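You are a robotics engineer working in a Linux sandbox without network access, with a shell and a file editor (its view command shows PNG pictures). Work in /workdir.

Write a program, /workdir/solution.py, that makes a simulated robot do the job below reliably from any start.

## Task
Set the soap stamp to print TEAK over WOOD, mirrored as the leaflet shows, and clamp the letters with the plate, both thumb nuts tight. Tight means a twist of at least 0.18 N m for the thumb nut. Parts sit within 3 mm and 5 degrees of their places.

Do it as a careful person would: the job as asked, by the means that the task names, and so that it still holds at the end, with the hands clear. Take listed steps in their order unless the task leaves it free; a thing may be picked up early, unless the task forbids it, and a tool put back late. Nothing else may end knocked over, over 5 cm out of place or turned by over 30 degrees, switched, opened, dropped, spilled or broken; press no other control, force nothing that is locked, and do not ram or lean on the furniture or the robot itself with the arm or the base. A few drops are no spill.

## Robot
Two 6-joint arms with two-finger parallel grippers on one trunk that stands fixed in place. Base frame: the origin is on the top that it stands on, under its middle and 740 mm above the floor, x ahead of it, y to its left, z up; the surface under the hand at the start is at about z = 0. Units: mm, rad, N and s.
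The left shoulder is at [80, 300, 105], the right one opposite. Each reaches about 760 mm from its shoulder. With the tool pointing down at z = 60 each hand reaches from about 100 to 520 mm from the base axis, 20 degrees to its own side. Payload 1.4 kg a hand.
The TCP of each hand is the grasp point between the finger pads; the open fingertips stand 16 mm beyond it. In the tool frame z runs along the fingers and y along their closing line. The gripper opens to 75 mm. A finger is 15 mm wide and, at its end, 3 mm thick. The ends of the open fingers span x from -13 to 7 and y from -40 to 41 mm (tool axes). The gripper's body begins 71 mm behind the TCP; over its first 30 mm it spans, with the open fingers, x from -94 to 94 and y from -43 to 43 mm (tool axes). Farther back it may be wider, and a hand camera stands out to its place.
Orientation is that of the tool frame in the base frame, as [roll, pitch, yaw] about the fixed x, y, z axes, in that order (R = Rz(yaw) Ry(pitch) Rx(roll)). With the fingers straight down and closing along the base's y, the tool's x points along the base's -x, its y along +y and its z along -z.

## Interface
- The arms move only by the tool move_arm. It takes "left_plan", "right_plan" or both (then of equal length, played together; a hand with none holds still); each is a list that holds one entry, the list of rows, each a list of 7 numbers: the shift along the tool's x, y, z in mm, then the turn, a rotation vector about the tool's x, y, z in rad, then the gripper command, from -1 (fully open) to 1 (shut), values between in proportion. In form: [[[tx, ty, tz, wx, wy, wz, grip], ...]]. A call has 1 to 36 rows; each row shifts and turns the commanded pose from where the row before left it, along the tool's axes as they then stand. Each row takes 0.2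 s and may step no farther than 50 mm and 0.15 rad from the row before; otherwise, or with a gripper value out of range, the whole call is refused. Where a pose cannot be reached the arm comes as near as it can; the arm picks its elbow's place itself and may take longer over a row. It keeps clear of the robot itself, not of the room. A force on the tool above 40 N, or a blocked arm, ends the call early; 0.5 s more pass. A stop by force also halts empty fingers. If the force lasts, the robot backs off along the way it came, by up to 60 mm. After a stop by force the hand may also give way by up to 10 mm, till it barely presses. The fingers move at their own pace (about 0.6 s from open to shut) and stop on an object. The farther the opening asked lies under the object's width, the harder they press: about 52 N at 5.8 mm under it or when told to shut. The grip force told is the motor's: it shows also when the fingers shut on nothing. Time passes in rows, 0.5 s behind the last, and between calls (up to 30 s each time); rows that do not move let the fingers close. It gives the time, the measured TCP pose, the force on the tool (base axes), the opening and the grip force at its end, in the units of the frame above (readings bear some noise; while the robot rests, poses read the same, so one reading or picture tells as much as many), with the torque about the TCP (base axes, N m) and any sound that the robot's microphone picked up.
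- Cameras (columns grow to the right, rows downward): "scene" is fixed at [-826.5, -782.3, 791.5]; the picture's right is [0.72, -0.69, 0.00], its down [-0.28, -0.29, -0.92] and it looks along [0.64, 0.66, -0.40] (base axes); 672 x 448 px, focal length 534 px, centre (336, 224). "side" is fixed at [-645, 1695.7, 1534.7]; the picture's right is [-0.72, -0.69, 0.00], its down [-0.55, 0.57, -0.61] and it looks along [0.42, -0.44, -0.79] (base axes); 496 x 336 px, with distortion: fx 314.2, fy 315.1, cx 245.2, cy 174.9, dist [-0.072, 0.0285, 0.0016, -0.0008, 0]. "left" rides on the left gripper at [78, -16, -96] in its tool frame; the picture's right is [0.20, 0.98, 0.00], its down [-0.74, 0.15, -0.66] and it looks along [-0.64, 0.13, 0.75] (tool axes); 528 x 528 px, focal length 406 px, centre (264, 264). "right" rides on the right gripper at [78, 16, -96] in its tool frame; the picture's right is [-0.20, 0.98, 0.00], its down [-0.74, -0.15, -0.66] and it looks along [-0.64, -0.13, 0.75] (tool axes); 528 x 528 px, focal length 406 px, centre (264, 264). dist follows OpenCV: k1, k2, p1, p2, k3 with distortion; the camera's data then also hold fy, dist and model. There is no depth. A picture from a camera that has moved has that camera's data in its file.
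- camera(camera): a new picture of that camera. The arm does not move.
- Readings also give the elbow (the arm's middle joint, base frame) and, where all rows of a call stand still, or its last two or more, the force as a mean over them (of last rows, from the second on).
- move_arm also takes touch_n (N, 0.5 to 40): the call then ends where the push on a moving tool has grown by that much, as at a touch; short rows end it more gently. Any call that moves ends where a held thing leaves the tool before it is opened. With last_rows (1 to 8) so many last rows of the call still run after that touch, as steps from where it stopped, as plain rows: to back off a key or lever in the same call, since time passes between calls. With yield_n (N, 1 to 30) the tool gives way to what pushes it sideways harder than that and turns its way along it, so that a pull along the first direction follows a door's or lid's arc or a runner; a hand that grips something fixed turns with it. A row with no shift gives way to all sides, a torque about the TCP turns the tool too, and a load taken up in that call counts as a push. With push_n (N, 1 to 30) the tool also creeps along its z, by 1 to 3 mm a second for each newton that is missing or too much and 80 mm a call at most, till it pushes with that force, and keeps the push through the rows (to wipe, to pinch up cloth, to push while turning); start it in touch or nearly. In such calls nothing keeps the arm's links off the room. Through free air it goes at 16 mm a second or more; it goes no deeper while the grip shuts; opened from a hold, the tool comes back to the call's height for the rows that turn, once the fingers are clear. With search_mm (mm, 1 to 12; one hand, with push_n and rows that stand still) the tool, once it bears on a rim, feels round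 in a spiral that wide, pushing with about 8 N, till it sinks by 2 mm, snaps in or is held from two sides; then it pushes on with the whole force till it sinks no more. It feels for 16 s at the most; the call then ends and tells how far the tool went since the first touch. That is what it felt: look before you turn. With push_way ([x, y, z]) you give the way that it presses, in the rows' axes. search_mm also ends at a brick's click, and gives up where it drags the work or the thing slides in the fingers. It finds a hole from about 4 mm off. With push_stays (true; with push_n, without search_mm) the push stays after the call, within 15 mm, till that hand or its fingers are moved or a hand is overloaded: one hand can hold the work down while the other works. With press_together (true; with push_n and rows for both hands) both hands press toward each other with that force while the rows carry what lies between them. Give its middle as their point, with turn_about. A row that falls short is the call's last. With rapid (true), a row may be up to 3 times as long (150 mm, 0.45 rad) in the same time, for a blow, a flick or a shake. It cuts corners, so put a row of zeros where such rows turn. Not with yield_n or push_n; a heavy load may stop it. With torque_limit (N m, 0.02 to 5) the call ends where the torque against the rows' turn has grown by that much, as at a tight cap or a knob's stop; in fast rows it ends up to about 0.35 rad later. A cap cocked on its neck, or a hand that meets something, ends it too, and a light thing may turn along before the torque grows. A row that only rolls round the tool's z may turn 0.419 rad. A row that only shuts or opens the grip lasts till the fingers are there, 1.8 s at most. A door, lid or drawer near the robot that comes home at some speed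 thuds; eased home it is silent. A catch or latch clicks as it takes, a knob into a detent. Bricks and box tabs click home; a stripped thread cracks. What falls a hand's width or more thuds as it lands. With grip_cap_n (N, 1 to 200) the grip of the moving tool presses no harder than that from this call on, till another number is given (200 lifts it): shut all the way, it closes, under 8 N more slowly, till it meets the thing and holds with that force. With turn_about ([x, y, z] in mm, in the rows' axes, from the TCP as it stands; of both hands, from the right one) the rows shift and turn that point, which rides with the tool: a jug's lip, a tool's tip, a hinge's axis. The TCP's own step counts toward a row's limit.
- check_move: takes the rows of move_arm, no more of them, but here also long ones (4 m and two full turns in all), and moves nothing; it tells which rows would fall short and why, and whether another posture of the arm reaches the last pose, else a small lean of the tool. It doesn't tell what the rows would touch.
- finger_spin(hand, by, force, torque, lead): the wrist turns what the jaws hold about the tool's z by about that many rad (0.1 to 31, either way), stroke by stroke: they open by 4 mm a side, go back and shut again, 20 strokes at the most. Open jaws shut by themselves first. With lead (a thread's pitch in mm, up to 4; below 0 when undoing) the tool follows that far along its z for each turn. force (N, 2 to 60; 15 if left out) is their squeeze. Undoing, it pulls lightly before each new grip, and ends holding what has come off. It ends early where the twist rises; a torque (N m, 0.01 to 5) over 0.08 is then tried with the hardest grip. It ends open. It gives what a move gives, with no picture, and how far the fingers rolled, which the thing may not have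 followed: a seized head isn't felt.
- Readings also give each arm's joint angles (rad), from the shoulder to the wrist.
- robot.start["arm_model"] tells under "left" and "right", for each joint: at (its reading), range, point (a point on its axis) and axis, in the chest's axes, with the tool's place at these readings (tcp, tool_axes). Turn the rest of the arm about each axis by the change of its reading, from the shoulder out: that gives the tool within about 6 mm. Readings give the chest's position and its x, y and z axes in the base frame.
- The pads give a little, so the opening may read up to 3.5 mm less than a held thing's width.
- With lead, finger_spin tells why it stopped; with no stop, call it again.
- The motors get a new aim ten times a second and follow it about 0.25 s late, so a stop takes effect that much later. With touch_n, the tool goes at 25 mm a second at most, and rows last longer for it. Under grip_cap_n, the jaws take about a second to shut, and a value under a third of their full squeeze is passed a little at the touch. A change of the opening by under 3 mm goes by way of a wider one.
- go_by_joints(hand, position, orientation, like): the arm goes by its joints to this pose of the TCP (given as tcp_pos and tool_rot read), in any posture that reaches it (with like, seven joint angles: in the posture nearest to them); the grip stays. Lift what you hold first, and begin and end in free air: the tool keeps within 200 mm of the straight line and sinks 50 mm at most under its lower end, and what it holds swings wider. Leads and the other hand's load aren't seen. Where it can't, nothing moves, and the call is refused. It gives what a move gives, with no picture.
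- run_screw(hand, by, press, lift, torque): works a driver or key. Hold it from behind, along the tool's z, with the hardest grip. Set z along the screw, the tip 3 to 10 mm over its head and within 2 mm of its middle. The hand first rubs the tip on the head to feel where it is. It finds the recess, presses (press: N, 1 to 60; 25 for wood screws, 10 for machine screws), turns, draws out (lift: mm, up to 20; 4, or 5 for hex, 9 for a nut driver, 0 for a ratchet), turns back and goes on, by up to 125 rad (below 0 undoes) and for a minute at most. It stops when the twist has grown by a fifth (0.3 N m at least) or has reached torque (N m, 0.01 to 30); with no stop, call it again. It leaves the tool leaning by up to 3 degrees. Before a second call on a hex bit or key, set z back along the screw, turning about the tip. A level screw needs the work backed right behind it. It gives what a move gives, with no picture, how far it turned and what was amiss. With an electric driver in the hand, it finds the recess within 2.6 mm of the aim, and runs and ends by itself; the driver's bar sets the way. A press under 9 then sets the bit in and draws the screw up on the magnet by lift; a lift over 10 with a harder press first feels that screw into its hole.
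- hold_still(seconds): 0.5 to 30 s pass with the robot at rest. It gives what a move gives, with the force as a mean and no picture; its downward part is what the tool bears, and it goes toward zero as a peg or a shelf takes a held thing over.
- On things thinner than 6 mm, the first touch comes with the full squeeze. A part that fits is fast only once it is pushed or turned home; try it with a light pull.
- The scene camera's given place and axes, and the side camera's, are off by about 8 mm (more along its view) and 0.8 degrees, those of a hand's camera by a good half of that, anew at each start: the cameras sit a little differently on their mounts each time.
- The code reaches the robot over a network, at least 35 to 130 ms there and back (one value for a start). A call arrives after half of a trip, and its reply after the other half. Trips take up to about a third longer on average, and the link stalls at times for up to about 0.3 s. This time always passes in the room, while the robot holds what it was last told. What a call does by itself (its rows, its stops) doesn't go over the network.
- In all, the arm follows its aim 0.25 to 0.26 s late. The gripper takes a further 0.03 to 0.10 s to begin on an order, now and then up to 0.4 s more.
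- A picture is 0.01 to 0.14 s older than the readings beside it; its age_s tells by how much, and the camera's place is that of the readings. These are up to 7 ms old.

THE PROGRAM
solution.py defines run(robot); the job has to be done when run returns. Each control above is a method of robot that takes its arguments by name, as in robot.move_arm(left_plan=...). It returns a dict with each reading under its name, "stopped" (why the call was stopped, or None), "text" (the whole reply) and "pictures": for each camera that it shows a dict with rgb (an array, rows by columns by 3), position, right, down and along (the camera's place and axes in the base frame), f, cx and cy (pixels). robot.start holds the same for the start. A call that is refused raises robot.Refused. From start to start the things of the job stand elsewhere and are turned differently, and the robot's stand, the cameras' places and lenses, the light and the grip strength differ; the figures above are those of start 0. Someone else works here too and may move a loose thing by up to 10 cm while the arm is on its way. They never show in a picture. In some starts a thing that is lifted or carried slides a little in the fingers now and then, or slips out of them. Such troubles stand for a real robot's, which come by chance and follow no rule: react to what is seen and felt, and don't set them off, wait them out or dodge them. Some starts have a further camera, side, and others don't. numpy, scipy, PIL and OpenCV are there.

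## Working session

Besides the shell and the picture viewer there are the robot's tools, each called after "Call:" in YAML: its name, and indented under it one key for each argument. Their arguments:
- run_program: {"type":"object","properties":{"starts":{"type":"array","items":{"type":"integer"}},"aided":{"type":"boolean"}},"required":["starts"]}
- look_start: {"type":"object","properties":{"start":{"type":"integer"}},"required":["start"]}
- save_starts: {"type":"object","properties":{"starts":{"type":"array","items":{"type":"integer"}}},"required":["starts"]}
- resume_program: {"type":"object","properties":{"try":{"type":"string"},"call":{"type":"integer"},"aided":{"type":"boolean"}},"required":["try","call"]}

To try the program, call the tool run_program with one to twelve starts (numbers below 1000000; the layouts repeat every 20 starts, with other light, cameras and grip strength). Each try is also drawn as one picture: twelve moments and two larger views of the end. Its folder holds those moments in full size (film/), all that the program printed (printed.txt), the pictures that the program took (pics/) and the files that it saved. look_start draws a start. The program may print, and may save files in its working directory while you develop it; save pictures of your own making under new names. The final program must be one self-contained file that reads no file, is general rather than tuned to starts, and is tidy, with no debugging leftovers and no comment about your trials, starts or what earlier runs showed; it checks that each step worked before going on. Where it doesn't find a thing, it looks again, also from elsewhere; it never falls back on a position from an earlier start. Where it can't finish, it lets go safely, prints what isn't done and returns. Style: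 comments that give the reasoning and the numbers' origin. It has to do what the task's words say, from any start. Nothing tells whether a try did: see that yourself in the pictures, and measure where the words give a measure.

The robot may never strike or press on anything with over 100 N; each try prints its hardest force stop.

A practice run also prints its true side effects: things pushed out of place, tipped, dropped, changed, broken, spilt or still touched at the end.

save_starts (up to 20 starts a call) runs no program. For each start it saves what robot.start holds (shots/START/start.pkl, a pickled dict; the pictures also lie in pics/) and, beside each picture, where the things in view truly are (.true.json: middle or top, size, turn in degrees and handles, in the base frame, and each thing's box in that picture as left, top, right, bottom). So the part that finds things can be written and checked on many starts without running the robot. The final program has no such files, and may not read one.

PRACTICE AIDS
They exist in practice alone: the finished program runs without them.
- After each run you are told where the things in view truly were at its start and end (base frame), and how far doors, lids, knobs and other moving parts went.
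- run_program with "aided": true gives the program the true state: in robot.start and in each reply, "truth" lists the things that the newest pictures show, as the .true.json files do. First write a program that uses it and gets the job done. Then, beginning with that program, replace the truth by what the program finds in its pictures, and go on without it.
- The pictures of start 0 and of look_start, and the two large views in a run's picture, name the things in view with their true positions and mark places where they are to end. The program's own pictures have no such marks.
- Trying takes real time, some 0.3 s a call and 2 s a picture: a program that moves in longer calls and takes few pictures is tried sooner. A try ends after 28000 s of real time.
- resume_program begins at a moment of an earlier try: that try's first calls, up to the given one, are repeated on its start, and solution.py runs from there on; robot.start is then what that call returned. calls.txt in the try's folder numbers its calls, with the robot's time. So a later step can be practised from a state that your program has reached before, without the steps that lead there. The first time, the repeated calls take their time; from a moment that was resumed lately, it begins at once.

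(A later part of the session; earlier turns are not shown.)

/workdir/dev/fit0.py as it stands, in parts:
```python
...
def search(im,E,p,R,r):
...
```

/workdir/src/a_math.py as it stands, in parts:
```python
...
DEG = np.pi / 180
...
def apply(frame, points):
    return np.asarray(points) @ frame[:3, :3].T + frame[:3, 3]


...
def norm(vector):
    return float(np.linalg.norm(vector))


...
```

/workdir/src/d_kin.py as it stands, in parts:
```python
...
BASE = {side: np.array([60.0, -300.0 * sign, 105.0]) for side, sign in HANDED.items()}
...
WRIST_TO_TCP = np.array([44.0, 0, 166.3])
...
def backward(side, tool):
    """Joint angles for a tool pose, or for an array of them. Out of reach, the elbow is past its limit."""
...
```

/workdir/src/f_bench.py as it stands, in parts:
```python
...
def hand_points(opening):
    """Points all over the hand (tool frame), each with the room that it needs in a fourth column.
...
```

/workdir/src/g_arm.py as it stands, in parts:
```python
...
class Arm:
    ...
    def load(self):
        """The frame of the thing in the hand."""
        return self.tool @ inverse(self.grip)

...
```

```bash
cd /workdir; python3 - <<'E'
def dbg(*a):pass
exec(open('/workdir/dev/lib.py').read())
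import re
R=pickle.load(open('/workdir/runs/018_start5/res.pkl','rb'))
line=''
for k,r in enumerate(R):
    kind,a,b,c,d,ps,t=r;m=re.search(r'\(row (\d+): ([^;]*);',t)
    if m:
        i=int(m[1])-1;T=ps[i];q=backward('right',T)/DEG;body='body' in m[2]
        rr=norm((T[:3,3]-BASE['right'])[:2]);az=np.degrees(np.arctan2(*(T[:3,3]-BASE['right'])[1::-1]))
        w=T[:3,3]-T[:3,:3]@WRIST_TO_TCP-BASE['right']
        s=(f"{rr:3.0f}" if kind=='r' else f"{az:3.0f}")+('B' if body else '-')+(f"(w{norm(w[:2]):3.0f},e{q[2]:3.0f})" if body and kind=='r' else f"(q{q[0]:3.0f})     " if body else ' '*11)
    else: s=' ok'+' '*12
    line+=' '+s
    if kind=='r' and k%6==5 or kind=='az' and k%6==5: print(kind,a,b,line);line=''
E
```

```text
r 30 -110  130B(w122,e150) 140B(w 80,e160) 190B(w 83,e171) 110B(w145,e144) 120B(w159,e147) 260-           
r 30 -60  110B(w137,e148) 130B(w101,e156) 140B(w 63,e165) 100B(w169,e142)  80B(w155,e148) 120B(w151,e144)
r 30 0  150B(w194,e138) 190B(w174,e146) 200B(w127,e160) 120B(w206,e136) 150B(w211,e136) 110B(w175,e142)
r 30 60  110B(w137,e148) 120B(w 92,e156) 150B(w 71,e165) 100B(w169,e142) 120B(w151,e144) 130B(w191,e141)
r 30 110  130B(w122,e150) 140B(w 80,e160) 190B(w 83,e171) 120B(w154,e143) 260-            130B(w165,e146)
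r 60 -110  130B(w122,e143) 150B(w 89,e152) 160B(w 59,e163) 110B(w145,e139) 120B(w159,e143) 260-           
r 60 -60  110B(w137,e141) 130B(w101,e149) 140B(w 63,e158) 100B(w169,e137) 100B(w168,e141) 110B(w141,e140)
r 60 0  140B(w184,e135) 190B(w174,e140) 210B(w137,e153) 100B(w186,e135) 140B(w202,e133)  60B(w133,e144)
r 60 60  110B(w137,e141) 130B(w101,e149) 140B(w 63,e158) 100B(w169,e137) 110B(w141,e140) 110B(w176,e140)
r 60 110  130B(w122,e143) 150B(w 89,e152) 160B(w 59,e163) 110B(w145,e139) 260-            120B(w159,e143)
r 100 -110  110B(w104,e136) 140B(w 80,e143) 160B(w 59,e154) 260-            110B(w152,e137) 260-           
r 100 -60  100B(w128,e134) 120B(w 92,e140) 140B(w 63,e149) 260-            100B(w168,e134) 100B(w132,e132)
r 100 0  100B(w144,e132) 150B(w134,e135) 210B(w137,e144) 260-             90B(w158,e132)  60-           
r 100 60  100B(w128,e134) 120B(w 92,e140) 140B(w 63,e149) 260-            100B(w132,e132) 100B(w168,e134)
r 100 110  110B(w104,e136) 140B(w 80,e143) 160B(w 59,e154) 260-            260-            110B(w152,e137)
r 150 -110  260-            100-            120-            260-            260-            260-           
r 150 -60  260-             90B(w 66,e128) 100-            260-            260-            260-           
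r 150 0  260-             50-            140B(w 67,e134) 260-            260-            260-           
r 150 60  260-             80B(w 58,e128) 110B(w 43,e134) 260-            260-            260-           
r 150 110  260-            100-            120-            260-            260-            260-           
az 150 100   65B(q 49)        0B(q  0)       53B(q 69)       ok              ok              ok            
az 200 100  113B(q101)       86B(q 86)       80B(q 92)       ok              92B(q 92)       ok            
az 250 100   83B(q 73)       83B(q 83)       80B(q 90)       89B(q 79)       92B(q 92)       86B(q 96)     
az 300 100   86B(q 78)       83B(q 83)       80B(q 88)       89B(q 81)       89B(q 89)       86B(q 94)     
az 350 100   92B(q 85)       89B(q 89)       80B(q 87)       95B(q 88)      104B(q104)       86B(q 93)     
az 420 100  113B(q107)       98B(q 98)      101B(q107)      116B(q110)        0-            104B(q110)     
```

```bash
cd /workdir; cat > dev/w4.py <<'E'
def dbg(*a):pass
exec(open('/workdir/dev/lib.py').read())
import re
R=pickle.load(open('/workdir/runs/018_start5/res.pkl','rb'));pts=hand_points(75)
seqs=[]
for kind,a,b,c,d,ps,t in R:
    m=re.search(r'\(row (\d+): ([^;]*);',t)
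    if kind=='r' and m and 'body' in m[2]: seqs.append((ps[2:int(m[1])],(a,b,c,d)))
def dist(T,H,top):
    p=apply(T,pts[:,:3])-BASE['right']*(1,1,0);q=backward('right',T)
    d=np.hypot(np.linalg.norm(p[:,:2],axis=1),np.maximum(p[:,2]-H,0))-pts[:,3]
    return d.min()
for H in(100,130,160,200,250,400):
    D=[np.array([dist(T,H,0) for T in ps]) for ps,_ in seqs];need=np.array([d[-1] for d in D]);thr=need.max()
    lost=[(d[:-1]<thr).sum()*10 for d in D]
    print(H,'thr %.0f'%thr,np.percentile(need,[0,25,50,75,90,100]),'lost',np.mean(lost).round(),[seqs[i][1] for i in np.argsort(-need)[:4]])
E
python3 dev/w4.py
```

```text
100 thr 70 [11.6  48.83 57.25 60.91 65.31 70.31] lost 16.0 [(30, 110, 0, -30), (100, 0, 0, 0), (100, 0, 0, 30), (30, 110, -15, 0)]
130 thr 70 [ 1.86 35.74 46.56 55.91 61.21 70.31] lost 25.0 [(30, 110, 0, -30), (30, 110, -15, 0), (30, -60, 0, -30), (30, 60, 0, 30)]
160 thr 70 [-1.62 24.85 41.61 53.89 60.91 70.31] lost 32.0 [(30, 110, 0, -30), (30, 110, -15, 0), (30, -60, 0, -30), (30, 60, 0, 30)]
200 thr 70 [-5.99 14.46 40.1  51.74 60.91 70.31] lost 37.0 [(30, 110, 0, -30), (30, 110, -15, 0), (30, -60, 0, -30), (30, 60, 0, 30)]
250 thr 70 [-5.99 10.52 36.85 51.74 60.91 70.31] lost 40.0 [(30, 110, 0, -30), (30, 110, -15, 0), (30, -60, 0, -30), (30, 60, 0, 30)]
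400 thr 70 [-12.71   8.44  36.85  51.74  60.91  70.31] lost 40.0 [(30, 110, 0, -30), (30, 110, -15, 0), (30, -60, 0, -30), (30, 60, 0, 30)]
```

```bash
cd /workdir; cat > dev/w4.py <<'E'
def dbg(*a):pass
exec(open('/workdir/dev/lib.py').read())
import re
R=pickle.load(open('/workdir/runs/018_start5/res.pkl','rb'));pts=hand_points(75)
for kind,a,b,c,d,ps,t in R:
    m=re.search(r'\(row (\d+): ([^;]*);',t)
    if kind=='az' and m and 'body' in m[2] and a>150:
        o=''
        for T in ps[int(m[1])-2:int(m[1])]:
            p=apply(T,pts[:,:3]);dd=np.hypot(p[:,0],p[:,1])-pts[:,3];i=dd.argmin();q=backward('right',T)
            low=dd[p[:,2]<110].min()
            o+=f" | {T[:2,3].round()} d {dd[i]:.0f} at z {p[i,2]:.0f} low {low:.0f} q0 {q[0]/DEG:.0f}"
        print(a,b,c,o)
E
python3 dev/w4.py
```

```text
200 30 -90  | [  -8. -112.] d 42 at z 88 low 42 q0 98 | [ -18. -116.] d 39 at z 88 low 39 q0 101
200 30 0  | [  84. -101.] d 46 at z 88 low 46 q0 83 | [  74. -100.] d 32 at z 131 low 34 q0 86
200 30 90  | [ 105. -105.] d 42 at z 131 low 44 q0 89 | [  95. -103.] d 39 at z 131 low 41 q0 92
200 100 0  | [  63. -100.] d 17 at z 201 low 78 q0 89 | [  53. -100.] d 4 at z 201 low 78 q0 92
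250 30 -90  | [103. -54.] d 9 at z 131 low 15 q0 70 | [ 90. -52.] d -3 at z 131 low -1 q0 73
250 30 0  | [103. -54.] d 51 at z 88 low 51 q0 80 | [ 90. -52.] d 35 at z 88 low 35 q0 83
250 30 90  | [116. -56.] d 28 at z 101 low 28 q0 87 | [103. -54.] d 13 at z 131 low 15 q0 90
250 100 -90  | [ 77. -51.] d -1 at z 171 low 73 q0 76 | [ 64. -50.] d 2 at z 171 low 58 q0 79
250 100 0  | [ 64. -50.] d 6 at z 145 low 33 q0 89 | [ 51. -50.] d 2 at z 201 low 29 q0 92
250 100 90  | [ 90. -52.] d -3 at z 201 low 72 q0 93 | [ 77. -51.] d -1 at z 171 low 57 q0 96
300 30 -90  | [97. -2.] d -2 at z 101 low -2 q0 75 | [81. -1.] d 0 at z 101 low 0 q0 78
300 30 0  | [112.  -5.] d 51 at z 88 low 51 q0 80 | [97. -2.] d 35 at z 88 low 35 q0 83
300 30 90  | [127.  -8.] d 28 at z 101 low 28 q0 85 | [112.  -5.] d 14 at z 101 low 14 q0 88
300 100 -90  | [81. -1.] d 0 at z 171 low 80 q0 78 | [65. -0.] d 4 at z 171 low 68 q0 81
300 100 0  | [81. -1.] d 20 at z 158 low 37 q0 86 | [65. -0.] d 7 at z 158 low 22 q0 89
300 100 90  | [97. -2.] d -2 at z 171 low 78 q0 91 | [81. -1.] d -8 at z 240 low 66 q0 94
350 30 -90  | [66. 50.] d 4 at z 101 low 4 q0 82 | [48. 50.] d -0 at z 131 low 2 q0 85
350 30 0  | [84. 49.] d 33 at z 131 low 35 q0 86 | [66. 50.] d 17 at z 131 low 19 q0 89
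350 30 90  | [139.  41.] d 37 at z 131 low 39 q0 84 | [121.  45.] d 22 at z 131 low 24 q0 87
350 100 -90  | [48. 50.] d -0 at z 201 low 42 q0 85 | [29. 49.] d -0 at z 171 low 26 q0 88
350 100 0  | [-7. 44.] d -3 at z 201 low 51 q0 101 | [-25.  40.] d 2 at z 171 low 43 q0 104
350 100 90  | [103.  47.] d 11 at z 201 low 74 q0 90 | [84. 49.] d 8 at z 171 low 58 q0 93
420 30 -90  | [-84.  95.] d 57 at z 88 low 57 q0 104 | [-104.   87.] d 59 at z 88 low 59 q0 107
420 30 0  | [ 23. 118.] d 14 at z 131 low 19 q0 95 | [  2. 116.] d 18 at z 101 low 18 q0 98
420 30 90  | [  2. 116.] d 54 at z 88 low 54 q0 104 | [-20. 112.] d 54 at z 88 low 54 q0 107
420 100 -90  | [-104.   87.] d 59 at z 158 low 86 q0 107 | [-124.   77.] d 65 at z 158 low 97 q0 110
420 100 90  | [-20. 112.] d 54 at z 158 low 70 q0 107 | [-42. 108.] d 54 at z 158 low 71 q0 110
```

```bash
cd /workdir; cut -c1-170 runs/017_start22/log.txt | sed -n '/STATE letters/,$p' | head -70; python3 dev/ov.py 017_start22 100:hold 101:hold 102:hold 103:hold w=400 cols=4 g=0.7
```

```text
[c327 p91 t692] STATE letters at call 327
[c330 p92 t696]   fit holder 0.72 71 [0.49 1.08 0.26] [-0.22 -0.16 -0.02]
[c330 p92 t696]    letter T 0.95 0.95
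[c330 p92 t696]    letter E 0.87 0.87
[c330 p92 t696]    letter A 0.95 0.95
[c330 p92 t696]    letter K 0.94 0.94
[c330 p92 t696]    letter D 0.93 0.93
[c334 p93 t710]   fit holder 0.94 101 [1.22 1.06 0.79] [ 0.11 -0.16 -0.06]
[c334 p93 t710]    letter W 0.9 0.9
[c334 p93 t710]    letter O 0.84 0.85
[c337 p94 t720]   fit holder 0.88 103 [-0.3   1.02 -0.83] [-0.04  0.1  -0.08]
[c340 p95 t729]   fit holder 0.81 100 [ 1.34  0.02 -0.32] [ 0.16 -0.04 -0.09]
[c340 p95 t729]    letter O 0.9 0.91
[c340 p95 t729] PLAN steel None 0.00 w0.0 [281. -82.  22.] yaw -90 tilt 0 | true  pl d=[ 1.  -0.  -0.5] yaw -90.0 tilt 0
[c340 p95 t729]      right direct grip [ 1.5 -0.  13.5] z [ 0.  0. -1.] joints [ 50.  19. 104.  56.  89. -41.] cpu 40
[c344 p96 t739]   fit holder 0.88 96 [ 0.59  0.6  -0.71] [-0.22  0.19  0.17]
[c346 p97 t742]   fit plate 0.80 166 [-1.73  0.27 -2.13] [-0.12  0.72  0.1 ]
[c346 p97 t742]   take None 0.00 w2.7 [-1.73  0.27 -2.13] [-0.12  0.72  0.1 ] | true  pl d=[ 1.3  1.7 -2.6] yaw -90.0 tilt 0
[c348 p98 t744]   fit plate 0.74 163 [ 0.03 -0.11  0.34] [-0.11 -0.26  0.06]
[c348 p98 t744]   take None 0.00 w3.2 [-1.7   0.17 -1.79] [-0.23  0.47  0.16] | true  pl d=[ 1.2  1.7 -2.3] yaw -90.0 tilt 0
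[c350 p98 t747]   grip w 57.2 miss [-0.44 -0.26  0.3 ] [ 0.02  0.14 -0.04] f [0.2 1.2 2.3]
[c352 p99 t748]   fit hold 0.66 138 [ 1.08 -0.06  0.36] [0.08 0.   0.03]
[c354 p100 t751]   fit hold 0.64 133 [ 0.13 -0.1   0.25] [-0.17 -0.08  0.08]
[c356 p100 t754]    feel [-0.04 -0.86  0.08] 25.47 f [-0.8  1.6 -1.7]
[c357 p100 t755]    feel [-0.25 -0.44  0.08] 22.53 f [ 0.   1.3 -0.8]
[c358 p100 t756]    feel [-0.35 -0.64  0.08] 20.13 f [-0.3  0.7 -1.1]
[c359 p100 t758]    feel [-1.05 -0.8   0.08] 17.23 f [ 0.   0.7 -0.1]
[c361 p101 t759]   fit hold 0.53 110 [0.08 0.02 0.1 ] [-0.03 -0.01 -0.07]
[c361 p101 t759]    feel [-1.47  0.01 -0.11] 14.49 f [ 0.2  0.5 -0.9]
[c363 p102 t760]   fit hold 0.54 114 [-0.13  0.1  -0.24] [0.07 0.07 0.06]
[c363 p102 t760]    feel [-2.13 -0.35  0.01] 11.77 f [-0.2  0.7 -0.2]
[c365 p103 t761]   fit hold 0.43 91 [-0.12  0.06 -0.22] [-0.09  0.09 -0.04]
[c365 p103 t761]    feel [-1.71 -0.09 -0.08] 8.83 f [ 0.4  0.6 -0.5]
[c367 p104 t762]   fit hold 0.40 85 [-0.05 -0.1  -0.07] [-0.1   0.03  0.07]
[c367 p104 t762]   fit hold 0.40 82 [ 0.92 -0.45  1.51] [ 0.1  -0.62 -0.09]
[c367 p104 t762] SETBACK the thing is not seen in the fingers
[c371 p104 t772] END real 855 cpu 41
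```

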